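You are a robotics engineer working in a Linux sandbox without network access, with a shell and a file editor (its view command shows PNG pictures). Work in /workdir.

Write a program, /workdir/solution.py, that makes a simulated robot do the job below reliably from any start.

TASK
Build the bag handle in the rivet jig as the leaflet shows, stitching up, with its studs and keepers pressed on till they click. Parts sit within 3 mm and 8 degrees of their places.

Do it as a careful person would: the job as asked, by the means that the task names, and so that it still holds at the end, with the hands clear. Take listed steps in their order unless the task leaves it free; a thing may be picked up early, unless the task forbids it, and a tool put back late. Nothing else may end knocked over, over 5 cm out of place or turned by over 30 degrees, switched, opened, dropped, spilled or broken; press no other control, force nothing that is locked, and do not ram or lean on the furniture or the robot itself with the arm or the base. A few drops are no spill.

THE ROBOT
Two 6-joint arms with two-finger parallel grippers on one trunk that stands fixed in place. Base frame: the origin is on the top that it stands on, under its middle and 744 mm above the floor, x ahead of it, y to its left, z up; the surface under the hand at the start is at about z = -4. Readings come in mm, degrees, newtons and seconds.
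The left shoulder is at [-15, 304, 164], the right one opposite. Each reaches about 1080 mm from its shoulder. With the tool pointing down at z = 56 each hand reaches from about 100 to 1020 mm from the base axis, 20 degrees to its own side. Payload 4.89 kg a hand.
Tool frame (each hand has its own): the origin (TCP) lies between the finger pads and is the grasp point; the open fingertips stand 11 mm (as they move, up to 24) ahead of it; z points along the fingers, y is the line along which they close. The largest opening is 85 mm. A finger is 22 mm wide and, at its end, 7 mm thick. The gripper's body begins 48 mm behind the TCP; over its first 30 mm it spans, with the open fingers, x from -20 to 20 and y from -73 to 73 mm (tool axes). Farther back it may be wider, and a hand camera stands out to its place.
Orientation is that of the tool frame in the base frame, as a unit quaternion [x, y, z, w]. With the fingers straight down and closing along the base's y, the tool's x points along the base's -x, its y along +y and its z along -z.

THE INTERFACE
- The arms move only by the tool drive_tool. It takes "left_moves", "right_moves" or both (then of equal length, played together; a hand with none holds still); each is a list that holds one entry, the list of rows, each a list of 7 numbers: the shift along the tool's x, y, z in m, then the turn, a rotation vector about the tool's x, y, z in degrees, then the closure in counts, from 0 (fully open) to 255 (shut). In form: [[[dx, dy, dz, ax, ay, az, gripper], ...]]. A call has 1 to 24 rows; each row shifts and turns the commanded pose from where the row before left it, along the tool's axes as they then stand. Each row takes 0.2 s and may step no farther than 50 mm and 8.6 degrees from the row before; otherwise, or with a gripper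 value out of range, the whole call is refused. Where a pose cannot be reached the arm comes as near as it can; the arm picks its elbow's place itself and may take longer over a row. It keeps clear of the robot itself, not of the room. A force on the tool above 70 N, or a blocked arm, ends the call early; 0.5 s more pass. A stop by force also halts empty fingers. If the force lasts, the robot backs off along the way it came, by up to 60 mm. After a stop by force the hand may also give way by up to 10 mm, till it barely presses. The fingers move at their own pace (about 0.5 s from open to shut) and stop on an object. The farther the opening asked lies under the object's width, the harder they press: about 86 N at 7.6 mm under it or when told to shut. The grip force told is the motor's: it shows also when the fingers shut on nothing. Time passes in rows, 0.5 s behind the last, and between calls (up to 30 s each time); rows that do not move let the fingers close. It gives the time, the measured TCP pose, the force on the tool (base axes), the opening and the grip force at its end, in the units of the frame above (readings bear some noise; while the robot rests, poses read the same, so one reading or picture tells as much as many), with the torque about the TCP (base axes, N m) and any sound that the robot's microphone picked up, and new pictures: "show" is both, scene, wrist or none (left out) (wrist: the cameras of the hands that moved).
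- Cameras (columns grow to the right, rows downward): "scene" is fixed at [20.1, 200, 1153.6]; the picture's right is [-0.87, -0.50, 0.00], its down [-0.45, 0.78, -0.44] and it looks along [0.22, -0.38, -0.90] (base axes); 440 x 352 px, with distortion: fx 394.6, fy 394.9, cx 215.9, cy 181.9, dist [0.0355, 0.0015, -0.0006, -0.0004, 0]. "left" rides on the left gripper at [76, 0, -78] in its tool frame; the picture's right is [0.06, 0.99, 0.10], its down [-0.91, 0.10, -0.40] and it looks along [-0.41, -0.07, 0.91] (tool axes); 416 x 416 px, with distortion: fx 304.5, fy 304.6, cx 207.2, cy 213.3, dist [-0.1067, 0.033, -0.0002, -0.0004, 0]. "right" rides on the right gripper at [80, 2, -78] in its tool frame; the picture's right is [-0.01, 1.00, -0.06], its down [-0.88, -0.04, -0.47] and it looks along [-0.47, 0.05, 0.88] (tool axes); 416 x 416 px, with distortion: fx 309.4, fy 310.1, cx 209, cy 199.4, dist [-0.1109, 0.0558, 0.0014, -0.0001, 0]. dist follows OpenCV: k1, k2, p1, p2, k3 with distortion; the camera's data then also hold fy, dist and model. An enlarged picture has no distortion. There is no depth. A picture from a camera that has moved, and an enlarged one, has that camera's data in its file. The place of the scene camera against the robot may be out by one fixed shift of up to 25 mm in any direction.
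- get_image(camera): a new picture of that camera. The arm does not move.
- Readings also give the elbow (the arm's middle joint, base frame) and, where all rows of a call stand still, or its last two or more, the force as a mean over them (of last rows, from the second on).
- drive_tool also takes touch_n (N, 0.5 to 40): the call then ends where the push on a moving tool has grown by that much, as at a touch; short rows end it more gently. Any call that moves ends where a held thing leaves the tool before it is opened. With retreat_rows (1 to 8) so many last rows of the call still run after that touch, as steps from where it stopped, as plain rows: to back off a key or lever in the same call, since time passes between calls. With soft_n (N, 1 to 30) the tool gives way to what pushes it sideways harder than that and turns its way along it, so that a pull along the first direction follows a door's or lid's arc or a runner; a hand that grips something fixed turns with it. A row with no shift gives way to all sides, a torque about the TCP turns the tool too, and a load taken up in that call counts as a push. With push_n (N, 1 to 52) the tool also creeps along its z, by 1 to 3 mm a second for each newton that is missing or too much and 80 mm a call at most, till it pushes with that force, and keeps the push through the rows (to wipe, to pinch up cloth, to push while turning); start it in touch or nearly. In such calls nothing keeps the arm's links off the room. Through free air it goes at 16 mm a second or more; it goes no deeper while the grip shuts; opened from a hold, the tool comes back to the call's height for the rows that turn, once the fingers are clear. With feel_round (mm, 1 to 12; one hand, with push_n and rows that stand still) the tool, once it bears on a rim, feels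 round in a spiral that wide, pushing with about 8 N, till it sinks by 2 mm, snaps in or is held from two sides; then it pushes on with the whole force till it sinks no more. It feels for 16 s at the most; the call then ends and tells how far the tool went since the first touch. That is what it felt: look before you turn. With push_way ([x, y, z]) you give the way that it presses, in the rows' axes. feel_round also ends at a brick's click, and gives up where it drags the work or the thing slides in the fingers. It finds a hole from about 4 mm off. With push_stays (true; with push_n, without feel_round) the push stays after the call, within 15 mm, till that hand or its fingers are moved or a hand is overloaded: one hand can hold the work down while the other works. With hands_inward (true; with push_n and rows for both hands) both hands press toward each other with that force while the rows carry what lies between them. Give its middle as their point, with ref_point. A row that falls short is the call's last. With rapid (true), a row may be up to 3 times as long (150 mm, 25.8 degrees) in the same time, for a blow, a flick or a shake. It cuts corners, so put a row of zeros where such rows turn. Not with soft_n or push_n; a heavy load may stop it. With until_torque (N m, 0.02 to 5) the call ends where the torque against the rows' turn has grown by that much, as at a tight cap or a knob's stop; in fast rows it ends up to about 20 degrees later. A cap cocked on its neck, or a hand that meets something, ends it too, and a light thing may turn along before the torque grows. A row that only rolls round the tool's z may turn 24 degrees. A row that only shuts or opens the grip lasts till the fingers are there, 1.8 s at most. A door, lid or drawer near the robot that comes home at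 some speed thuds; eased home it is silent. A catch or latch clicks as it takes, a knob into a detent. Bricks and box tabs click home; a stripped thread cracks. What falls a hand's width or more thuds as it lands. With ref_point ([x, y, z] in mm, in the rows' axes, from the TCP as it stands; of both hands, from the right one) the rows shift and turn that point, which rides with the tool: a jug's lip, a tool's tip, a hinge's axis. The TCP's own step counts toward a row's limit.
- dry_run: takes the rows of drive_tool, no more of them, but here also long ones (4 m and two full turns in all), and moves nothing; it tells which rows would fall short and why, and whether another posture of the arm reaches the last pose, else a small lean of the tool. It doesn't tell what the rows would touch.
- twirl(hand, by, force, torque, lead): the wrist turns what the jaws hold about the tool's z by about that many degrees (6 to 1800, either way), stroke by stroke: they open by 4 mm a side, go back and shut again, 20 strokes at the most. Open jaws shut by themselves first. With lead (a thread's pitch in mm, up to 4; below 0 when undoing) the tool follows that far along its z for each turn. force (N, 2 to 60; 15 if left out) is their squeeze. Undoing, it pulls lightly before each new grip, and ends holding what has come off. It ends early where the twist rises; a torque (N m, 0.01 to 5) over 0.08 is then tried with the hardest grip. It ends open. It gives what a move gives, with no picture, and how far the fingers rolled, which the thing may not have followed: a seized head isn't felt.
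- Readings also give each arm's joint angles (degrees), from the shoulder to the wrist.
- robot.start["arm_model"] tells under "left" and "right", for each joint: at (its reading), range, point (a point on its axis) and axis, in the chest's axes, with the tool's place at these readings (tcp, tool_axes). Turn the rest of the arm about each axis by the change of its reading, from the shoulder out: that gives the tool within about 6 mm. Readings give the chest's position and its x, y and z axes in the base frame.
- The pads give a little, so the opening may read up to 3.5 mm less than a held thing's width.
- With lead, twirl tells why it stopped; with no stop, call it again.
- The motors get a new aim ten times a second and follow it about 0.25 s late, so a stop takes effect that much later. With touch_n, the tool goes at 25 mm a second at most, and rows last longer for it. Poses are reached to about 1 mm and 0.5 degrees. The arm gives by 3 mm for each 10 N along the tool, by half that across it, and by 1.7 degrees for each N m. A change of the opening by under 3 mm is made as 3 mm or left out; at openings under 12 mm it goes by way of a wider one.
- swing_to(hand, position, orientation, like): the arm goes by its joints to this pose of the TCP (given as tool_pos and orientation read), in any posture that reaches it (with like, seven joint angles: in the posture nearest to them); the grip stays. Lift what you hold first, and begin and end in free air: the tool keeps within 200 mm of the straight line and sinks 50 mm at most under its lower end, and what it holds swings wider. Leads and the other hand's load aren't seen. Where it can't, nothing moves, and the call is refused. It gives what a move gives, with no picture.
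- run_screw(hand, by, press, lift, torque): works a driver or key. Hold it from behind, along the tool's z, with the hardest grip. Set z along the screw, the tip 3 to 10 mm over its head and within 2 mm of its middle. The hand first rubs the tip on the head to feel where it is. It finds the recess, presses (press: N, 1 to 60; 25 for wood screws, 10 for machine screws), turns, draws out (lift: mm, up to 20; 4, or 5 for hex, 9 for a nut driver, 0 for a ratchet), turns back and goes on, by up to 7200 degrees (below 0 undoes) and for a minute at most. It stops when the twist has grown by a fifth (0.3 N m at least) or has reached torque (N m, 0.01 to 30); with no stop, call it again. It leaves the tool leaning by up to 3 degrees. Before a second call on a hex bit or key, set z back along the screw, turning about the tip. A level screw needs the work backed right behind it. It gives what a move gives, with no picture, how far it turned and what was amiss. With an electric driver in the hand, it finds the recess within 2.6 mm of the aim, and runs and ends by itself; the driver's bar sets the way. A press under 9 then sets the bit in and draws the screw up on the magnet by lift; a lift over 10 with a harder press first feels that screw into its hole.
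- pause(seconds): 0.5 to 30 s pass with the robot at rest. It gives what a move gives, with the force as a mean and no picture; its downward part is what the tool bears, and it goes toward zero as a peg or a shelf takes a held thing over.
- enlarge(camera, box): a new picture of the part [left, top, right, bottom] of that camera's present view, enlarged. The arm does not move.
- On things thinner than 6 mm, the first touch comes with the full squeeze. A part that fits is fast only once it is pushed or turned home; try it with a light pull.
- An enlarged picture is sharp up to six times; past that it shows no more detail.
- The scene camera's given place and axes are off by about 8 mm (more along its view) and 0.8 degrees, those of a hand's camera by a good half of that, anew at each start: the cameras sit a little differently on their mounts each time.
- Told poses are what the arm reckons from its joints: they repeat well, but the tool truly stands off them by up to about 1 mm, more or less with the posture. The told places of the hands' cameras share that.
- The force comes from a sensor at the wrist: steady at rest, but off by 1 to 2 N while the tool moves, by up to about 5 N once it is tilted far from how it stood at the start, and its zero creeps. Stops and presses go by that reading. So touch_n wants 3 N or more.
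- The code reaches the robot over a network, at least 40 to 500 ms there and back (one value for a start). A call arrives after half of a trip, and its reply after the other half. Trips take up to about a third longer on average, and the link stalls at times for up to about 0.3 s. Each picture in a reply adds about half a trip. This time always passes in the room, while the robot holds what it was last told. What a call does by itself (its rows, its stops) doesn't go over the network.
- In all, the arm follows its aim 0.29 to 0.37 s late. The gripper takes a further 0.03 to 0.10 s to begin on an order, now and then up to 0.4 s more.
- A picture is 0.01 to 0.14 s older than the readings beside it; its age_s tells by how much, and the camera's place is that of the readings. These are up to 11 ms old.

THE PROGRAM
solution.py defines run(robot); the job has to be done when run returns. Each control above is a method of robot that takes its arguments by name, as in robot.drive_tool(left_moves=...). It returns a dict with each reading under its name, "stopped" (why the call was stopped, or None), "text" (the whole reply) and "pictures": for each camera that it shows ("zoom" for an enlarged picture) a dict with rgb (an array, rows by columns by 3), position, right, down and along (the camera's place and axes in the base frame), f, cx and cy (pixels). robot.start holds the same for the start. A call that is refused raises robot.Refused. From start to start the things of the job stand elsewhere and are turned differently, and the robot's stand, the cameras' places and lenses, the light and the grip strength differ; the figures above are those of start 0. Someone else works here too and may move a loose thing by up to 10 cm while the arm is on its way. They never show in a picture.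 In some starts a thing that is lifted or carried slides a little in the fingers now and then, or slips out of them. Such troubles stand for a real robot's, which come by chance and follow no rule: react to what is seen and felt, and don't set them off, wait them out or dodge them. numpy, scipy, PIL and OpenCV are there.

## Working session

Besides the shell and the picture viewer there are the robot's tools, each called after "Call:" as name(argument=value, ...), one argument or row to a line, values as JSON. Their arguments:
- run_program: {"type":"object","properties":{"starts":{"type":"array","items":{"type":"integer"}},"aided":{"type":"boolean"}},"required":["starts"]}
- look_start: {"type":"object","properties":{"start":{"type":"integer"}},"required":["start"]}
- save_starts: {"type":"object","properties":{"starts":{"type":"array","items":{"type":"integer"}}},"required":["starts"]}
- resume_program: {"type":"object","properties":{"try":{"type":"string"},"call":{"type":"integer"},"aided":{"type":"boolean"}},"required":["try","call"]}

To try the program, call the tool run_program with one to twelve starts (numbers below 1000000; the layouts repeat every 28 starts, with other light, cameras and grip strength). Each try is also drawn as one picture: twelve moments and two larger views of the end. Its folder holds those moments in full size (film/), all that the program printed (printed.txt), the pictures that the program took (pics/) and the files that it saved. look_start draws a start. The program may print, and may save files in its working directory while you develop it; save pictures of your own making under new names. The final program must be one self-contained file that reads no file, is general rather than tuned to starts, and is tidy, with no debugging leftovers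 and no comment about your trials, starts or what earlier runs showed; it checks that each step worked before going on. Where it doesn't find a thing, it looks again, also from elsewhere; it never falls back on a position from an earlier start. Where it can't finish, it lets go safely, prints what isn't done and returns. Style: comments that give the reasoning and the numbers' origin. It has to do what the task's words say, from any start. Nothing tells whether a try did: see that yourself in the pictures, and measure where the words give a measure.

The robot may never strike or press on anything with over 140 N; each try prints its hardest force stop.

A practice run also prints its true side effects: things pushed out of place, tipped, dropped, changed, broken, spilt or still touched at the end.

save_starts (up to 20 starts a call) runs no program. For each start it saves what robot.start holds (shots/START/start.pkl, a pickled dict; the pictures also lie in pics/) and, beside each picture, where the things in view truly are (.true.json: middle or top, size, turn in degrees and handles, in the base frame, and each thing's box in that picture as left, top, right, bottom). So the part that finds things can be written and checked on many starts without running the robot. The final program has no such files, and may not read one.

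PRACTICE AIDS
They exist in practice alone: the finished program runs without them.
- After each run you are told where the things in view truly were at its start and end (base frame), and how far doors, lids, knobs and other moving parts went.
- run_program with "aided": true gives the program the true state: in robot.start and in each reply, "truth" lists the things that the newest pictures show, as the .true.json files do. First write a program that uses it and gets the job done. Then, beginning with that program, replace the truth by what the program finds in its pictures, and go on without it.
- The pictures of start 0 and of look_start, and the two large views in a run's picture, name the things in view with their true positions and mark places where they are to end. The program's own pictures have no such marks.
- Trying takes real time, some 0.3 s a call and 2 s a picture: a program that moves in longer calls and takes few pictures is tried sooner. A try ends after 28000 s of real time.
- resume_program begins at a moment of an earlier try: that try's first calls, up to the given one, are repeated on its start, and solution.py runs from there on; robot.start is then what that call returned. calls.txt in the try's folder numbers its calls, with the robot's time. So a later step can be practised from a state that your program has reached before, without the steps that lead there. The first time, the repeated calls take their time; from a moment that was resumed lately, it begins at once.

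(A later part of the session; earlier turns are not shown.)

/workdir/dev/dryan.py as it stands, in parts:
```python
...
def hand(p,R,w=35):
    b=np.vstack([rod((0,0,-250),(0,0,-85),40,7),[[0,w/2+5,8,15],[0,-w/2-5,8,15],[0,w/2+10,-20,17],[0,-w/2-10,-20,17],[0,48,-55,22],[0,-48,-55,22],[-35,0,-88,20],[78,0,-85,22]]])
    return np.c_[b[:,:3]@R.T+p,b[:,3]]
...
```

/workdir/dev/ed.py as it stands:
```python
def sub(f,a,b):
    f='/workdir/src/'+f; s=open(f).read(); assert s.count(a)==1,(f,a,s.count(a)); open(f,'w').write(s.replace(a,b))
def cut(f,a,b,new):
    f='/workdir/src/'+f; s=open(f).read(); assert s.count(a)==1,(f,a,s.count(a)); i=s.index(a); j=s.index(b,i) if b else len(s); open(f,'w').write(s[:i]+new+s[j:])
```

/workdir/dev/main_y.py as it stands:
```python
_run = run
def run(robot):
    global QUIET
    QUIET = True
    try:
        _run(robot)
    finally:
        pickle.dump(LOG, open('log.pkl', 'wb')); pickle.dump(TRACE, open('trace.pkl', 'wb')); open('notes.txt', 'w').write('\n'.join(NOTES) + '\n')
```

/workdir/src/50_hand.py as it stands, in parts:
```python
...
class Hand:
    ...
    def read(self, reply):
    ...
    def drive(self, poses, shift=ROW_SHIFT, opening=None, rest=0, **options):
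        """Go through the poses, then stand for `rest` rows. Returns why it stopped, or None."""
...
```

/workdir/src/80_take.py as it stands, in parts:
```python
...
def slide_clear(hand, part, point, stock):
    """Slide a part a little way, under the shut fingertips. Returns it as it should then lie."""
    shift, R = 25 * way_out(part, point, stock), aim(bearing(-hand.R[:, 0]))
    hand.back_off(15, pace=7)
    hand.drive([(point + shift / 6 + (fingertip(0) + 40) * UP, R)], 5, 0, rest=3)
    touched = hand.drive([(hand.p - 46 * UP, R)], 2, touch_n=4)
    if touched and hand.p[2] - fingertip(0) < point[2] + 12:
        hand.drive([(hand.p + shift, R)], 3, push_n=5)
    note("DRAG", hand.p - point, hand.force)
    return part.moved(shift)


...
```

```bash
cd /workdir && head -50 runs/054_start257/notes.txt | cut -c1-220
```

```text
rests [25, 0, 60, -60, 100, -100, 140, -140]
rests [25, 0, 60, -60, -100]
view 0 right [ 326.32 -157.39  203.18] 1111 t 1151.5
view 1 right [ 320.38 -205.48  230.64] 1069 t 1154.9
view 2 right [314.59  78.46 288.25] 923 t 1159.2
view 3 right [ 461.13 -404.67  329.65] 775 t 1169.9
view 4 right [116.53  25.92 335.94] 673 t 1192.5
view 5 left [429.16 315.85 314.79] 477 t 1206.2
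hover tab 1.0 [ 290.   -222.     17.78] left -8 25 0 (0, 0, 0) t 1213.5
inspect 6 tab [ 305.91 -219.02    8.2 ] [15.91  2.98 -9.58] yaw -4.63 slant 34.54 trust 0.16 0.89 stray
hover tab 0.89 [ 305.91 -219.02    8.2 ] left 7.75 59.5 0 (90, 0, 0) t 1226.6
inspect 7 tab [ 305.89 -219.41    8.04] [-0.03 -0.4  -0.16] yaw -0.07 slant 34.54 trust 0.87 0.87 stray
   >> 1245.8 stopped in row 23 (left hand): touch
DRAG [28.53 -9.95 16.69] [0.7 1.  0.5]
MISHAP the ring tab leaned against something [ 332.7 -237.    27.7] 1248.5
view 8 left [ 393.64 -125.33  181.05] 1098 t 1256.7
view 9 left [ 301.43 -162.71  242.06] 1015 t 1261.6
hover tab 1.0 [ 330.6  -228.49    8.21] left -8 25 0 (180, 0, 0) t 1266.6
inspect 10 tab [ 311.12 -221.06    2.14] [-19.48   7.43  -6.07] yaw 8.34 slant 3.37 trust 0.0 0.79 stray
hover tab 0.79 [ 311.12 -221.06    2.14] left -8 25 0 (180, 0, 0) t 1277.1
inspect 11 tab [ 311.08 -220.73    2.35] [-0.04  0.33  0.21] yaw 0.06 slant 3.37 trust 0.82 0.82 stray
   >> 1289.7 stopped in row 3 (left hand): touch
  bumped [ 1.41 -0.63 14.2 ] [0.6 1.  1.3]
  grip [ 1.41 -0.63 14.2 ] w 11.11 0.2 [0.6 1.  1.3]
MISHAP the ring tab could not be got between the fingers [ 316.3 -214.3   38.1] 1289.7
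view 12 left [ 359.61 -106.73  203.22] 1089 t 1295.5
view 13 left [ 364.86 -194.52  253.68] 1027 t 1300.8
hover tab 1.0 [ 311.18 -220.77    2.29] left 7.75 59.5 0 (90, 0, 0) t 1305.3
inspect 14 tab [ 310.33 -221.46    3.55] [-0.84 -0.68  1.25] yaw -0.7 slant 11.7 trust 0.46 0.89 stray
  grip [0.07 0.88 1.54] w 0.36 21.5 [-0.4  3.1  7.1]
   >> 1333.0 stopped in row 21 (left hand): touch
set down tab [ 290.08 -222.61   16.57] 0.06 1333.0
hover tab 1.0 [ 290.08 -222.61   16.56] left -8 25 0 (0, 0, 0) t 1340.7
inspect 15 tab [ 290.05 -220.86   17.89] [-0.03  1.75  1.32] yaw -0.26 slant 0.01 trust 0.9 0.9 stray
  grip [ 0.5  -0.16  0.98] w 0.01 22.6 [0.4 1.1 3.1]
held 16 [-8.37 -0.65 23.04] [-0.29 -0.62  0.52] [-0.   -1.02 -0.16] trust 0.81 0.81 w 25.2
carry tab 120.0 yaw 0.01 cost 5.85 5.85
held 17 [-7.51 -0.3  23.74] [0.85 0.35 0.7 ] [-0.06  5.2   0.01] trust 0.53 0.9 w 25.2
   >> 1372.7 stopped in row 14 (left hand): touch
PLACE tab [ 0.02 -0.48  0.71] [1.  0.8 1.2]
check 18 tab [0.63 0.35 0.16] turn 0.55 0.53 trust 0.84
hover beige 0.92 [412.48 472.07  17.84] left 0 25 0 (0, 0, 0) t 1382.1
inspect 19 beige [410.91 473.83  17.93] [-1.56  1.76  0.09] yaw -0.14 slant 0.01 trust 1.0 1.0 stray
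  grip [-0.42 -0.43  1.84] w 0.01 21.9 [-0.6  0.3  6.3]
   >> 1394.8 stopped in row 3 (left hand): the held thing left the tool
MISHAP the beige strip slipped out of the fingers [410.6 474.  107.3] 1394.8
view 20 left [397.37 417.74 293.63] 1003 t 1407.0
view 21 left [345.74 372.47 316.4 ] 920 t 1416.6
hover beige 1.0 [410.96 473.9   17.78] left 0 25 0 (180, 0, 0) t 1423.9
inspect 22 beige [418.32 490.51  17.44] [ 7.36 16.61 -0.34] yaw -8.29 slant 1.42 trust 0.23 1.0 stray
```

Call:
resume_program(
  try="052_start257",
  call=591,
)

```text
start 257: the program ran to its end; ended at 1740 s after 359 calls; force stops 0; side effects: none; picture: runs/055_start257/film.png
truly, at the start (base frame, mm): stitched black top strip middle [373.0, 496.0, 19.0], turned 31.0 degrees; red core strip middle [358.0, 553.0, 19.0], turned -161.0 degrees; beige lining strip middle [397.0, 437.0, 19.0], turned 26.0 degrees; brown ring tab middle [229.0, -189.0, 18.0], turned -111.0 degrees; brown ring tab middle [287.0, -228.0, 18.0], turned -99.0 degrees; brass rivet post middle [437.0, 8.0, 9.0], turned 117.0 degrees; brass rivet post middle [425.0, -153.0, 9.0], turned -34.0 degrees; brass keeper middle [447.0, -109.0, 5.0], turned -14.0 degrees; brass keeper middle [493.0, -224.0, 5.0], turned -131.0 degrees; silver dome stud middle [388.0, -108.0, 6.0], turned -90.0 degrees; silver dome stud middle [424.0, 79.0, 6.0], turned -63.0 degrees; silver dome stud middle [301.0, -376.0, 6.0], turned -149.0 degrees; silver dome stud middle [419.0, -304.0, 6.0], turned -129.0 degrees; leaflet middle [636.0, 183.0, 131.0], turned -80.0 degrees; leather rest middle [376.0, 497.0, 8.0], turned -68.0 degrees
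truly, at the end (base frame, mm): stitched black top strip middle [280.0, 114.0, 23.0], turned -86.0 degrees; red core strip middle [280.0, 115.0, 26.0], turned 94.0 degrees; beige lining strip middle [280.0, 115.0, 30.0], turned -86.0 degrees; brown ring tab middle [270.0, 255.0, 26.0], turned 94.0 degrees; brown ring tab middle [289.0, -27.0, 26.0], turned -86.0 degrees; brass rivet post middle [275.0, 170.0, 28.0], turned -80.0 degrees; brass rivet post middle [280.0, 114.0, 28.0], turned 170.0 degrees; brass rivet post middle [272.0, 235.0, 28.0], turned 151.0 degrees; brass keeper middle [274.0, 203.0, 29.0], turned 94.0 degrees; brass keeper middle [285.0, 27.0, 29.0], turned -86.0 degrees; silver dome stud middle [275.0, 170.0, 39.0], turned -16.0 degrees; silver dome stud middle [272.0, 235.0, 39.0], turned -120.0 degrees; silver dome stud middle [280.0, 114.0, 39.0], turned -59.0 degrees; silver dome stud middle [287.0, -6.0, 39.0], turned 167.0 degrees; leather rest middle [376.0, 492.0, 8.0], turned -68.0 degrees; leaflet middle [636.0, 183.0, 131.0], turned -80.0 degrees
Trying again: the ring tab could not be got between the fingers.
Trying again: the beige strip slipped out of the fingers.
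done 1740
```

```bash
cd /workdir && python3 - <<'EOF'
exec(open('/workdir/dev/ed.py').read())
sub('80_take.py','''        hand.drive([(hand.p + shift, R)], 3, push_n=5)
''','''        hand.drive([(hand.p + shift, R)], 1.5, push_n=5)  # slowly, to follow it if it sinks
''')
EOF
dev/mk.sh dev/main_y.py
```

```text
(no output)
```

Call:
run_program(
  starts=[257,263,264,265,266,267,268,269],
)

```text
start 257: the program ran to its end; ended at 1611 s after 820 calls; force stops 0; side effects: none; picture: runs/056_start257/film.png
truly, at the start (base frame, mm): stitched black top strip middle [373.0, 496.0, 19.0], turned 31.0 degrees; red core strip middle [358.0, 553.0, 19.0], turned -161.0 degrees; beige lining strip middle [397.0, 437.0, 19.0], turned 26.0 degrees; brown ring tab middle [229.0, -189.0, 18.0], turned -111.0 degrees; brown ring tab middle [287.0, -228.0, 18.0], turned -99.0 degrees; brass rivet post middle [437.0, 8.0, 9.0], turned 117.0 degrees; brass rivet post middle [425.0, -153.0, 9.0], turned -34.0 degrees; brass keeper middle [447.0, -109.0, 5.0], turned -14.0 degrees; brass keeper middle [493.0, -224.0, 5.0], turned -131.0 degrees; silver dome stud middle [388.0, -108.0, 6.0], turned -90.0 degrees; silver dome stud middle [424.0, 79.0, 6.0], turned -63.0 degrees; silver dome stud middle [301.0, -376.0, 6.0], turned -149.0 degrees; silver dome stud middle [419.0, -304.0, 6.0], turned -129.0 degrees; leaflet middle [636.0, 183.0, 131.0], turned -80.0 degrees; leather rest middle [376.0, 497.0, 8.0], turned -68.0 degrees
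truly, at the end (base frame, mm): beige lining strip middle [280.0, 114.0, 30.0], turned -86.0 degrees; brown ring tab middle [289.0, -26.0, 26.0], turned -86.0 degrees; brown ring tab middle [270.0, 255.0, 26.0], turned 94.0 degrees; brass keeper middle [274.0, 202.0, 29.0], turned 94.0 degrees; brass keeper middle [286.0, 27.0, 29.0], turned -86.0 degrees; silver dome stud middle [276.0, 170.0, 39.0], turned -76.0 degrees; silver dome stud middle [279.0, 114.0, 39.0], turned -73.0 degrees; silver dome stud middle [272.0, 235.0, 39.0], turned 106.0 degrees; leather rest middle [382.0, 503.0, 8.0], turned -69.0 degrees; tab rest middle [258.0, -197.0, 8.0], turned -111.0 degrees; leaflet middle [636.0, 183.0, 131.0], turned -80.0 degrees
Trying again: the ring tab leaned against something.
Trying again: the ring tab could not be got between the fingers.
Trying again: the ring tab leaned against something.
Trying again: the ring tab could not be got between the fingers.
Trying again: the ring tab could not be got between the fingers.
Trying again: the beige strip is not seen in its seat.
Trying again: the beige strip could not be got between the fingers.
Trying again: the beige strip could not be got between the fingers.
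Trying again: the beige strip could not be got between the fingers.
Trying again: the beige strip could not be got between the fingers.
Trying again: the beige strip could not be got between the fingers.
Trying again: the dome stud could not be got between the fingers.
The handle is built; all studs and keepers have clicked.

start 263: the program ran to its end; ended at 1034 s after 601 calls; force stops 0; side effects: none; picture: runs/056_start263/film.png
truly, at the start (base frame, mm): beige lining strip middle [244.0, 264.0, 15.0], turned 163.0 degrees; red core strip middle [291.0, 384.0, 15.0], turned 139.0 degrees; stitched black top strip middle [267.0, 321.0, 15.0], turned -22.0 degrees; brown ring tab middle [187.0, -417.0, 16.0], turned -92.0 degrees; brown ring tab middle [249.0, -433.0, 16.0], turned -94.0 degrees; brass rivet post middle [359.0, -242.0, 6.0], turned -162.0 degrees; brass rivet post middle [343.0, -120.0, 6.0], turned 164.0 degrees; brass rivet post middle [424.0, -112.0, 6.0], turned 51.0 degrees; brass keeper middle [380.0, -322.0, 2.0], turned 71.0 degrees; brass keeper middle [443.0, -450.0, 2.0], turned 151.0 degrees; silver dome stud middle [370.0, -163.0, 3.0], turned -95.0 degrees; silver dome stud middle [342.0, -38.0, 3.0], turned -76.0 degrees; silver dome stud middle [354.0, -398.0, 3.0], turned -145.0 degrees; silver dome stud middle [204.0, -34.0, 3.0], turned -172.0 degrees; leaflet middle [613.0, -158.0, 135.0], turned -103.0 degrees; tab rest middle [217.0, -416.0, 5.0], turned -92.0 degrees
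truly, at the end (base frame, mm): beige lining strip middle [273.0, -64.0, 21.0], turned 86.0 degrees; red core strip middle [273.0, -63.0, 25.0], turned 86.0 degrees; stitched black top strip middle [272.0, -63.0, 29.0], turned -94.0 degrees; brown ring tab middle [282.0, 83.0, 25.0], turned 87.0 degrees; brown ring tab middle [264.0, -211.0, 25.0], turned -94.0 degrees; brass rivet post middle [273.0, -64.0, 26.0], turned 70.0 degrees; brass rivet post middle [277.0, -6.0, 26.0], turned 53.0 degrees; brass rivet post middle [281.0, 62.0, 26.0], turned 90.0 degrees; brass keeper middle [267.0, -155.0, 27.0], turned 86.0 degrees; brass keeper middle [278.0, 28.0, 27.0], turned -94.0 degrees; silver dome stud middle [281.0, 62.0, 38.0], turned -143.0 degrees; silver dome stud middle [277.0, -6.0, 38.0], turned -4.0 degrees; silver dome stud middle [265.0, -190.0, 38.0], turned -179.0 degrees; silver dome stud middle [269.0, -122.0, 38.0], turned 103.0 degrees; silver dome stud middle [273.0, -64.0, 38.0], turned 97.0 degrees; leather rest middle [267.0, 321.0, 5.0], turned -112.0 degrees
Trying again: the dome stud slipped out of the fingers.
Trying again: the dome stud slipped out of the fingers.
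The handle is built; all studs and keepers have clicked.

start 264: the program ran to its end; ended at 892 s after 540 calls; force stops 0; side effects: none; picture: runs/056_start264/film.png
truly, at the start (base frame, mm): beige lining strip middle [212.0, 215.0, 12.0], turned 30.0 degrees; red core strip middle [134.0, 301.0, 12.0], turned -148.0 degrees; stitched black top strip middle [168.0, 259.0, 12.0], turned 31.0 degrees; brown ring tab middle [276.0, -442.0, 11.0], turned -107.0 degrees; brown ring tab middle [335.0, -427.0, 11.0], turned -75.0 degrees; brass rivet post middle [618.0, -341.0, 1.0], turned -107.0 degrees; brass rivet post middle [432.0, 68.0, 1.0], turned 92.0 degrees; brass rivet post middle [430.0, -396.0, 1.0], turned 163.0 degrees; brass rivet post middle [368.0, -157.0, 1.0], turned -130.0 degrees; brass keeper middle [284.0, -537.0, -3.0], turned 76.0 degrees; brass keeper middle [503.0, -315.0, -3.0], turned 21.0 degrees; silver dome stud middle [466.0, -318.0, -2.0], turned 58.0 degrees; silver dome stud middle [397.0, -545.0, -2.0], turned 9.0 degrees; silver dome stud middle [539.0, -357.0, -2.0], turned 34.0 degrees; silver dome stud middle [406.0, -431.0, -2.0], turned -30.0 degrees; leaflet middle [602.0, 25.0, 122.0], turned -81.0 degrees
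truly, at the end (base frame, mm): beige lining strip middle [265.0, -94.0, 14.0], turned -76.0 degrees; red core strip middle [265.0, -94.0, 18.0], turned 104.0 degrees; stitched black top strip middle [265.0, -94.0, 21.0], turned -76.0 degrees; brown ring tab middle [298.0, -224.0, 18.0], turned -76.0 degrees; brown ring tab middle [232.0, 35.0, 18.0], turned 104.0 degrees; brass rivet post middle [237.0, 17.0, 19.0], turned -132.0 degrees; brass rivet post middle [278.0, -145.0, 19.0], turned -129.0 degrees; brass rivet post middle [265.0, -94.0, 19.0], turned -131.0 degrees; brass rivet post middle [293.0, -205.0, 19.0], turned 72.0 degrees; brass keeper middle [244.0, -14.0, 20.0], turned -76.0 degrees; brass keeper middle [286.0, -175.0, 20.0], turned 104.0 degrees; silver dome stud middle [278.0, -145.0, 29.0], turned 33.0 degrees; silver dome stud middle [237.0, 17.0, 29.0], turned 106.0 degrees; silver dome stud middle [293.0, -205.0, 29.0], turned 130.0 degrees; silver dome stud middle [252.0, -43.0, 29.0], turned 69.0 degrees; silver dome stud middle [265.0, -94.0, 29.0], turned 28.0 degrees
The handle is built; all studs and keepers have clicked.

start 265: the program ran to its end; ended at 910 s after 532 calls; force stops 0; side effects: none; picture: runs/056_start265/film.png
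truly, at the start (base frame, mm): stitched black top strip middle [354.0, 342.0, 16.0], turned 25.0 degrees; red core strip middle [323.0, 394.0, 16.0], turned 22.0 degrees; beige lining strip middle [387.0, 289.0, 16.0], turned -165.0 degrees; brown ring tab middle [241.0, -317.0, 16.0], turned -83.0 degrees; brown ring tab middle [303.0, -325.0, 16.0], turned -98.0 degrees; brass rivet post middle [458.0, -362.0, 6.0], turned -72.0 degrees; brass keeper middle [550.0, -408.0, 2.0], turned 115.0 degrees; brass keeper middle [376.0, -215.0, 2.0], turned 11.0 degrees; silver dome stud middle [476.0, -170.0, 3.0], turned -115.0 degrees; silver dome stud middle [347.0, 85.0, 3.0], turned -96.0 degrees; silver dome stud middle [359.0, -375.0, 3.0], turned 38.0 degrees; leaflet middle [614.0, -11.0, 130.0], turned -90.0 degrees; tab rest middle [273.0, -309.0, 5.0], turned -83.0 degrees; leather rest middle [354.0, 344.0, 6.0], turned -58.0 degrees
truly, at the end (base frame, mm): red core strip middle [251.0, -7.0, 22.0], turned -88.0 degrees; beige lining strip middle [252.0, -8.0, 26.0], turned 92.0 degrees; brown ring tab middle [257.0, -139.0, 22.0], turned -88.0 degrees; brown ring tab middle [246.0, 125.0, 22.0], turned 92.0 degrees; brass rivet post middle [256.0, -121.0, 24.0], turned 171.0 degrees; brass rivet post middle [250.0, 44.0, 24.0], turned -99.0 degrees; brass rivet post middle [252.0, -8.0, 24.0], turned -75.0 degrees; brass keeper middle [249.0, 74.0, 24.0], turned 92.0 degrees; silver dome stud middle [247.0, 105.0, 34.0], turned -73.0 degrees; silver dome stud middle [252.0, -8.0, 34.0], turned -119.0 degrees; leather rest middle [354.0, 344.0, 6.0], turned -58.0 degrees; tab rest middle [275.0, -310.0, 5.0], turned -83.0 degrees
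The handle is built; all studs and keepers have clicked.

start 266: the program ran to its end; ended at 941 s after 490 calls; force stops 0; side effects: none; picture: runs/056_start266/film.png
truly, at the start (base frame, mm): stitched black top strip middle [272.0, 288.0, 16.0], turned -180.0 degrees; red core strip middle [273.0, 406.0, 16.0], turned 12.0 degrees; beige lining strip middle [272.0, 344.0, 16.0], turned -175.0 degrees; brown ring tab middle [401.0, -244.0, 17.0], turned -70.0 degrees; brown ring tab middle [456.0, -223.0, 17.0], turned -70.0 degrees; brass rivet post middle [268.0, -375.0, 7.0], turned -141.0 degrees; brass rivet post middle [426.0, 23.0, 7.0], turned 106.0 degrees; brass rivet post middle [319.0, -293.0, 7.0], turned 151.0 degrees; brass rivet post middle [389.0, -330.0, 7.0], turned -142.0 degrees; brass rivet post middle [547.0, -166.0, 7.0], turned -160.0 degrees; brass keeper middle [225.0, -326.0, 3.0], turned 70.0 degrees; brass keeper middle [382.0, -83.0, 3.0], turned -124.0 degrees; silver dome stud middle [360.0, 39.0, 4.0], turned -109.0 degrees; silver dome stud middle [357.0, -480.0, 4.0], turned -89.0 degrees; silver dome stud middle [106.0, 12.0, 4.0], turned 87.0 degrees; silver dome stud middle [434.0, 80.0, 4.0], turned -13.0 degrees
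truly, at the end (base frame, mm): stitched black top strip middle [274.0, 2.0, 22.0], turned 104.0 degrees; red core strip middle [274.0, 2.0, 26.0], turned 104.0 degrees; beige lining strip middle [274.0, 1.0, 29.0], turned 104.0 degrees; brown ring tab middle [239.0, 145.0, 26.0], turned 104.0 degrees; brown ring tab middle [310.0, -142.0, 26.0], turned -76.0 degrees; brass rivet post middle [244.0, 125.0, 27.0], turned 37.0 degrees; brass rivet post middle [288.0, -55.0, 27.0], turned -157.0 degrees; brass rivet post middle [261.0, 58.0, 27.0], turned -65.0 degrees; brass keeper middle [252.0, 91.0, 28.0], turned 104.0 degrees; brass keeper middle [296.0, -88.0, 28.0], turned -76.0 degrees; silver dome stud middle [305.0, -122.0, 38.0], turned 9.0 degrees; silver dome stud middle [261.0, 58.0, 38.0], turned -16.0 degrees; silver dome stud middle [244.0, 125.0, 38.0], turned 103.0 degrees; silver dome stud middle [275.0, 2.0, 38.0], turned -9.0 degrees; silver dome stud middle [288.0, -55.0, 38.0], turned -97.0 degrees; leather rest middle [271.0, 343.0, 5.0], turned -90.0 degrees
The handle is built; all studs and keepers have clicked.

start 267: the program ran to its end; ended at 804 s after 516 calls; force stops 0; side effects: none; picture: runs/056_start267/film.png
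truly, at the start (base frame, mm): stitched black top strip middle [300.0, 418.0, 14.0], turned -180.0 degrees; red core strip middle [288.0, 472.0, 14.0], turned -176.0 degrees; beige lining strip middle [316.0, 362.0, 14.0], turned 0.0 degrees; brown ring tab middle [215.0, -207.0, 14.0], turned -88.0 degrees; brown ring tab middle [281.0, -219.0, 14.0], turned -100.0 degrees; brass rivet post middle [475.0, -226.0, 4.0], turned 158.0 degrees; brass keeper middle [326.0, -297.0, 0.0], turned 112.0 degrees; brass keeper middle [143.0, -239.0, 0.0], turned -59.0 degrees; silver dome stud middle [441.0, -355.0, 1.0], turned 163.0 degrees; leaflet middle [552.0, 117.0, 134.0], turned -79.0 degrees; tab rest middle [246.0, -203.0, 3.0], turned -88.0 degrees
truly, at the end (base frame, mm): stitched black top strip middle [202.0, 88.0, 19.0], turned -75.0 degrees; red core strip middle [203.0, 88.0, 23.0], turned 105.0 degrees; beige lining strip middle [202.0, 88.0, 26.0], turned 105.0 degrees; brown ring tab middle [165.0, 229.0, 23.0], turned 105.0 degrees; brown ring tab middle [239.0, -52.0, 23.0], turned -75.0 degrees; brass keeper middle [179.0, 176.0, 25.0], turned 105.0 degrees; brass keeper middle [226.0, 0.0, 25.0], turned -76.0 degrees; silver dome stud middle [188.0, 144.0, 35.0], turned -179.0 degrees; silver dome stud middle [170.0, 208.0, 35.0], turned 124.0 degrees; silver dome stud middle [234.0, -33.0, 35.0], turned 116.0 degrees; leather rest middle [301.0, 417.0, 3.0], turned -73.0 degrees; tab rest middle [251.0, -204.0, 3.0], turned -88.0 degrees; leaflet middle [552.0, 117.0, 134.0], turned -79.0 degrees
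Trying again: the core strip slipped out of the fingers.
The handle is built; all studs and keepers have clicked.

start 268: the program ran to its end; ended at 1632 s after 996 calls; force stops 0; side effects: none; picture: runs/056_start268/film.png
truly, at the start (base frame, mm): beige lining strip middle [266.0, 231.0, 19.0], turned -161.0 degrees; red core strip middle [240.0, 359.0, 19.0], turned 1.0 degrees; stitched black top strip middle [257.0, 290.0, 19.0], turned 11.0 degrees; brown ring tab middle [326.0, -423.0, 18.0], turned -93.0 degrees; brass rivet post middle [362.0, -321.0, 9.0], turned -165.0 degrees; brass rivet post middle [387.0, -510.0, 9.0], turned 120.0 degrees; brass keeper middle [372.0, -264.0, 5.0], turned 15.0 degrees; brass keeper middle [422.0, -15.0, 5.0], turned 28.0 degrees; silver dome stud middle [431.0, -130.0, 6.0], turned -167.0 degrees; silver dome stud middle [424.0, -299.0, 6.0], turned -152.0 degrees; silver dome stud middle [617.0, -414.0, 6.0], turned 15.0 degrees; silver dome stud middle [456.0, -175.0, 6.0], turned 34.0 degrees; silver dome stud middle [428.0, -406.0, 6.0], turned -6.0 degrees; leaflet middle [610.0, -5.0, 134.0], turned -82.0 degrees
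truly, at the end (base frame, mm): beige lining strip middle [290.0, -81.0, 24.0], turned 99.0 degrees; red core strip middle [291.0, -81.0, 28.0], turned -81.0 degrees; stitched black top strip middle [291.0, -80.0, 31.0], turned 99.0 degrees; brown ring tab middle [268.0, 63.0, 28.0], turned 99.0 degrees; brown ring tab middle [312.0, -224.0, 28.0], turned -81.0 degrees; brass rivet post middle [272.0, 43.0, 29.0], turned -25.0 degrees; brass keeper middle [305.0, -170.0, 30.0], turned 99.0 degrees; brass keeper middle [277.0, 9.0, 30.0], turned 99.0 degrees; silver dome stud middle [299.0, -137.0, 40.0], turned -158.0 degrees; silver dome stud middle [310.0, -204.0, 40.0], turned 99.0 degrees; silver dome stud middle [272.0, 43.0, 40.0], turned 12.0 degrees; tab rest middle [298.0, -405.0, 8.0], turned -93.0 degrees; leather rest middle [252.0, 293.0, 8.0], turned -79.0 degrees
Trying again: the rivet post is not seen in its seat.
Trying again: the rivet post is not seen in its seat.
Trying again: the rivet post could not be got between the fingers.
Trying again: the rivet post could not be got between the fingers.
Trying again: the rivet post could not be got between the fingers.
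Trying again: the rivet post could not be got between the fingers.
Trying again: the rivet post could not be got between the fingers.
Trying again: the rivet post could not be got between the fingers.
Trying again: the rivet post could not be got between the fingers.
Trying again: the rivet post slipped out of the fingers.
Trying again: the rivet post slipped out of the fingers.
Trying again: the beige strip slipped out of the fingers.
The handle is built; all studs and keepers have clicked.

start 269: the program ran to its end; ended at 951 s after 565 calls; force stops 0; side effects: none; picture: runs/056_start269/film.png
truly, at the start (base frame, mm): beige lining strip middle [217.0, 172.0, 16.0], turned 46.0 degrees; red core strip middle [145.0, 259.0, 16.0], turned -136.0 degrees; stitched black top strip middle [172.0, 215.0, 16.0], turned -136.0 degrees; brown ring tab middle [369.0, -462.0, 17.0], turned -66.0 degrees; brown ring tab middle [427.0, -437.0, 17.0], turned -66.0 degrees; brass rivet post middle [348.0, -42.0, 7.0], turned 95.0 degrees; brass rivet post middle [473.0, -179.0, 7.0], turned -107.0 degrees; brass rivet post middle [420.0, -313.0, 7.0], turned 34.0 degrees; brass rivet post middle [318.0, -474.0, 7.0], turned -173.0 degrees; brass rivet post middle [175.0, -346.0, 7.0], turned -128.0 degrees; brass keeper middle [449.0, -261.0, 3.0], turned 63.0 degrees; silver dome stud middle [399.0, -51.0, 4.0], turned 32.0 degrees; silver dome stud middle [228.0, -612.0, 4.0], turned 166.0 degrees; silver dome stud middle [254.0, -408.0, 4.0], turned 46.0 degrees; silver dome stud middle [495.0, -519.0, 4.0], turned -22.0 degrees; leaflet middle [640.0, -147.0, 126.0], turned -84.0 degrees
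truly, at the end (base frame, mm): beige lining strip middle [306.0, -135.0, 22.0], turned -76.0 degrees; red core strip middle [306.0, -135.0, 26.0], turned 104.0 degrees; stitched black top strip middle [306.0, -135.0, 30.0], turned -76.0 degrees; brown ring tab middle [342.0, -280.0, 26.0], turned -76.0 degrees; brown ring tab middle [269.0, 10.0, 26.0], turned 104.0 degrees; brass rivet post middle [291.0, -78.0, 28.0], turned -78.0 degrees; brass rivet post middle [275.0, -11.0, 28.0], turned -65.0 degrees; brass keeper middle [283.0, -45.0, 28.0], turned 104.0 degrees; brass keeper middle [328.0, -225.0, 28.0], turned -76.0 degrees; silver dome stud middle [275.0, -11.0, 39.0], turned 102.0 degrees; silver dome stud middle [319.0, -191.0, 39.0], turned -11.0 degrees; silver dome stud middle [291.0, -78.0, 39.0], turned -65.0 degrees; silver dome stud middle [305.0, -135.0, 39.0], turned 91.0 degrees; silver dome stud middle [336.0, -258.0, 39.0], turned -53.0 degrees; tab rest middle [397.0, -447.0, 6.0], turned -66.0 degrees; leather rest middle [178.0, 213.0, 6.0], turned -49.0 degrees
Trying again: the beige strip slipped out of the fingers.
The handle is built; all studs and keepers have clicked.
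```

```bash
cd /workdir && cat dev/mis.sh; grep -v "^view\|touch$" runs/056_start257/notes.txt | awk '/hover tab/{f=1} f' | cut -c1-170 | head -90
```

```text
#!/bin/bash
# mis.sh RUN before after [max lines]
grep -v "no way\|^  dry" /workdir/runs/$1/notes.txt | grep -B${2:-5} -A${3:-0} "MISHAP" | sed -E 's/ +/ /g; s/([0-9]\.[0-9])[0-9]( |\])/\1\2/g; s/\[ /[/g; s/ \]/]/g' | cut -c1-170 | head -${4:-70}
hover tab 0.74 [ 237.58 -164.95   17.71] left -8 25 0 (0, 0, 0) t 474.4
inspect 61 tab [ 236.76 -170.1    17.66] [-0.82 -5.15 -0.05] yaw 4.86 slant 0.0 trust 0.85 0.85 
  grip [-0.56 -0.1   0.2 ] w 0.37 22.7 [1.1 0.1 0.6]
held 62 [-7.36 -0.05 22.29] [ 0.33 -0.09  0.53] [ 0.04 -1.27 -0.35] trust 0.77 0.77 w 25.5
carry tab -120.0 yaw 179.48 cost 16.31 16.31
held 63 [-8.29  0.09 22.36] [-0.93  0.14  0.08] [ 0.05 -0.68 -0.23] trust 0.85 0.85 w 25.5
PLACE tab [0.31 0.44 0.43] [0.6 0.2 1. ]
check 64 tab [-0.78  0.26  0.04] turn 0.57 0.57 trust 0.78
hover tab 0.61 [ 289.6  -208.59   17.71] left -8 25 0 (0, 0, 0) t 501.2
inspect 65 tab [ 308.84 -212.55    6.09] [ 19.24  -3.96 -11.62] yaw -13.09 slant 23.47 trust 0.19 0.91 
hover tab 0.91 [ 308.84 -212.55    6.09] left -8 25 0 (0, -8, 8) t 510.1
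inspect 66 tab [ 309.13 -212.35    6.37] [0.29 0.2  0.28] yaw 0.18 slant 23.47 trust 0.89 0.89 
DRAG [26.79 -5.48 14.84] [-3.1  1.6  7.2]
MISHAP the ring tab leaned against something [ 340.  -210.6   23.4] 525.1
hover tab 1.0 [ 307.7  -215.77   17.71] left -8 25 0 (0, 0, 0) t 544.7
inspect 69 tab [ 311.07 -215.21    1.37] [  3.37   0.56 -16.34] yaw -6.67 slant 4.14 trust 0.43 0.78 stray
hover tab 0.78 [ 311.07 -215.21    1.37] left -8 25 0 (0, 0, 0) t 553.4
inspect 70 tab [ 310.99 -214.25    3.32] [-0.07  0.97  1.95] yaw 0.4 slant 4.14 trust 0.77 0.77 stray
  bumped [ 1.28 -0.23 14.54] [0.6 0.7 1.8]
  grip [ 1.28 -0.23 14.54] w 10.87 0.1 [0.6 0.7 1.8]
MISHAP the ring tab could not be got between the fingers [ 315.8 -205.9   38.9] 564.5
hover tab 1.0 [ 311.12 -214.17    3.74] left 7.75 59.5 0 (90, 0, 0) t 588.7
inspect 73 tab [ 310.25 -213.55    5.04] [-0.88  0.62  1.3 ] yaw -0.51 slant 13.01 trust 0.55 0.84 stray
DRAG [30.37 -4.3  18.12] [ 0.1 -0.1  0.7]
MISHAP the ring tab leaned against something [ 339.1 -225.4   26.4] 612.0
hover tab 1.0 [ 335.53 -216.55    5.3 ] left -8 25 0 (180, 0, 0) t 631.8
inspect 76 tab [ 315.59 -216.37    5.29] [-19.95   0.18  -0.  ] yaw -3.21 slant 2.86 trust 0.0 0.93 stray
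hover tab 0.93 [ 315.59 -216.37    5.29] left 7.75 59.5 0 (90, 0, 0) t 645.6
inspect 77 tab [ 314.97 -215.57    4.07] [-0.62  0.8  -1.22] yaw -1.34 slant 2.86 trust 0.9 0.9 stray
  grip [-0.11 -0.22  0.8 ] w 1.09 22.4 [0.3 1.3 3.9]
set down tab [358.82 561.51   8.71] 0.2 682.6
hover tab 1.0 [358.82 561.51   8.74] left -8 25 0 (180, 0, 0) t 689.5
inspect 78 tab [359.29 562.03   6.28] [ 0.46  0.52 -2.45] yaw 0.78 slant 3.99 trust 0.78 0.93 stray
  bumped [-0.11  1.06 12.28] [0.9 0.3 0.5]
  grip [-0.11  1.06 12.28] w 11.17 0.0 [0.9 0.3 0.5]
MISHAP the ring tab could not be got between the fingers [356.1 572.1  39.5] 702.9
hover tab 1.0 [359.25 562.16   6.82] left 7.75 59.5 0 (90, 0, 0) t 721.7
inspect 81 tab [360.97 563.6    6.13] [ 1.72  1.44 -0.69] yaw 0.66 slant 0.0 trust 0.87 0.87 stray
  grip [0.76 0.81 3.09] w -4.31 3.1 [ 1.4 -0.9  8.3]
MISHAP the ring tab could not be got between the fingers [364.4 557.1  26. ] 736.4
hover tab 1.0 [360.97 563.6    6.13] left 7.75 59.5 0 (270, 0, 0) t 760.9
inspect 84 tab [360.76 567.49   6.28] [-0.21  3.89  0.15] yaw 0.9 slant 5.39 trust 0.84 0.91 stray
  grip [-0.09 -0.39 -0.41] w 0.49 26.5 [ 1.3 -0.2  1.4]
set down tab [377.37 490.     9.5 ] 0.26 792.3
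hover tab 1.0 [377.36 490.01   9.47] left -8 25 0 (180, 0, 0) t 799.3
inspect 85 tab [377.75 490.03   5.11] [ 0.38  0.02 -4.36] yaw -0.42 slant 2.97 trust 0.68 0.91 stray
  grip [0.56 0.83 1.59] w 0.37 21.4 [-0.6 -0.5  7. ]
held 86 [ 8.68  0.31 23.31] [1.12 0.38 0.22] [-0.01  0.27  0.65] trust 0.78 0.78 w 25.5
carry tab 120.0 yaw -179.77 cost 1.7 1.7
held 87 [ 8.29  0.48 23.08] [-0.39  0.17 -0.23] [-0.03 -0.05  0.41] trust 0.81 0.81 w 25.5
PLACE tab [-0.32 -0.28  0.11] [1.4 0.8 1.5]
check 88 tab [-0.51  0.65  0.06] turn 0.58 0.21 trust 0.82
hover beige 0.95 [399.54 437.3   17.71] left 0 25 0 (0, 0, 0) t 840.7
inspect 89 beige [408.46 445.85  17.72] [8.92 8.54 0.01] yaw 0.02 slant 0.0 trust 1.0 1.0 
  grip [0.14 0.85 0.54] w 0.07 23.6 [1.3 1.  0.9]
held 90 [ 0.25 -0.05 21.62] [-0.31 -0.06 -0.46] [ 0.02 -0.07 -0.05] trust 0.95 0.95 w 25.2
check 91 core [-0.33  0.33  0.01] turn 0.23 0.08 trust 0.8
check 92 tab [-0.31 -0.05 -0.07] turn 0.16 0.16 trust 0.66
check 93 tab [-0.68  0.85  0.59] turn 0.29 0.24 trust 0.76
   >> 882.8 stopped in row 24 (left hand): the held thing left the tool
check 94 beige [ 1.14 -0.   -1.  ] turn 0.3 0.21 trust 0.74
check 95 beige [-0.55  0.92 -2.69] turn 1.1 1.04 trust 0.72
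check 96 beige [-0.11  0.13 -4.69] turn 0.98 0.97 trust 0.79
MISHAP the beige strip is not seen in its seat [279.5 113.9 114.3] 896.8
hover beige 1.0 [279.73 113.72  29.18] left 0 25 0 (180, 0, 0) t 921.8
inspect 99 beige [280.01 111.91  27.45] [ 0.27 -1.8  -1.73] yaw 0.22 slant 0.0 trust 0.0 0.0 stray
hover beige 0.66 [353.05  67.57  17.71] left 0 25 0 (180, 0, 0) t 927.6
inspect 100 beige [347.   127.48   0.12] [ -6.05  59.9  -17.59] yaw 0.9 slant 0.24 trust 0.41 1.0 stray
hover beige 1.0 [347.   127.48   0.12] left 0 25 0 (180, 0, 0) t 932.8
inspect 101 beige [346.64 127.35  -0.06] [-0.36 -0.12 -0.18] yaw -0.01 slant 0.23 trust 1.0 1.0 stray
  bumped [ 0.23 -0.2   1.86] [ 1.3 -0.1  0.9]
  grip [ 0.43 -0.7   4.06] w -2.63 0.0 [0.7 1.1 6.9]
MISHAP the beige strip could not be got between the fingers [347.  126.6  26.5] 946.9
hover beige 1.0 [346.64 127.35  -0.01] left 0 25 0 (0, 0, 0) t 965.2
inspect 104 beige [346.06 127.06  -0.52] [-0.58 -0.29 -0.51] yaw -0.04 slant 0.0 trust 1.0 1.0 stray
  bumped [-0.46 -0.36  2.15] [1.9 0.3 1.3]
  grip [ 0.14 -0.76  4.15] w -2.63 0.3 [1.3 0.7 6.3]
MISHAP the beige strip could not be got between the fingers [346.2 126.3  26.5] 974.5
hover beige 1.0 [346.06 127.06  -0.01] left -75 25 0 (0, 0, 0) t 999.2
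inspect 107 beige [344.74 126.48  -0.18] [-1.32 -0.58 -0.17] yaw -0.08 slant 0.0 trust 1.0 1.0 stray
  bumped [ 0.04 -0.28  2.05] [1.8 0.4 1.9]
  grip [ 0.14 -0.58  4.05] w -3.23 0.1 [0.7 0.9 7. ]
MISHAP the beige strip could not be got between the fingers [353.4  51.   26.4] 1008.3
hover beige 1.0 [344.74 126.48  -0.01] left -100 25 0 (180, 0, 0) t 1036.3
inspect 110 beige [344.56 126.46  -0.23] [-0.18 -0.02 -0.22] yaw -0.02 slant 0.0 trust 1.0 1.0 stray
  grip [ 0.21 -0.29  4.15] w -3.53 1.3 [0.9 0.7 9.1]
MISHAP the beige strip could not be got between the fingers [356.1  26.3  26.5] 1044.7
hover beige 1.0 [344.56 126.46  -0.01] left -75 25 0 (180, 0, 0) t 1077.9
inspect 113 beige [343.93 126.09  -0.09] [-0.63 -0.38 -0.08] yaw -0.05 slant 0.0 trust 1.0 1.0 stray
  bumped [-0.06  0.13  2.15] [1.4 0.7 2.1]
```

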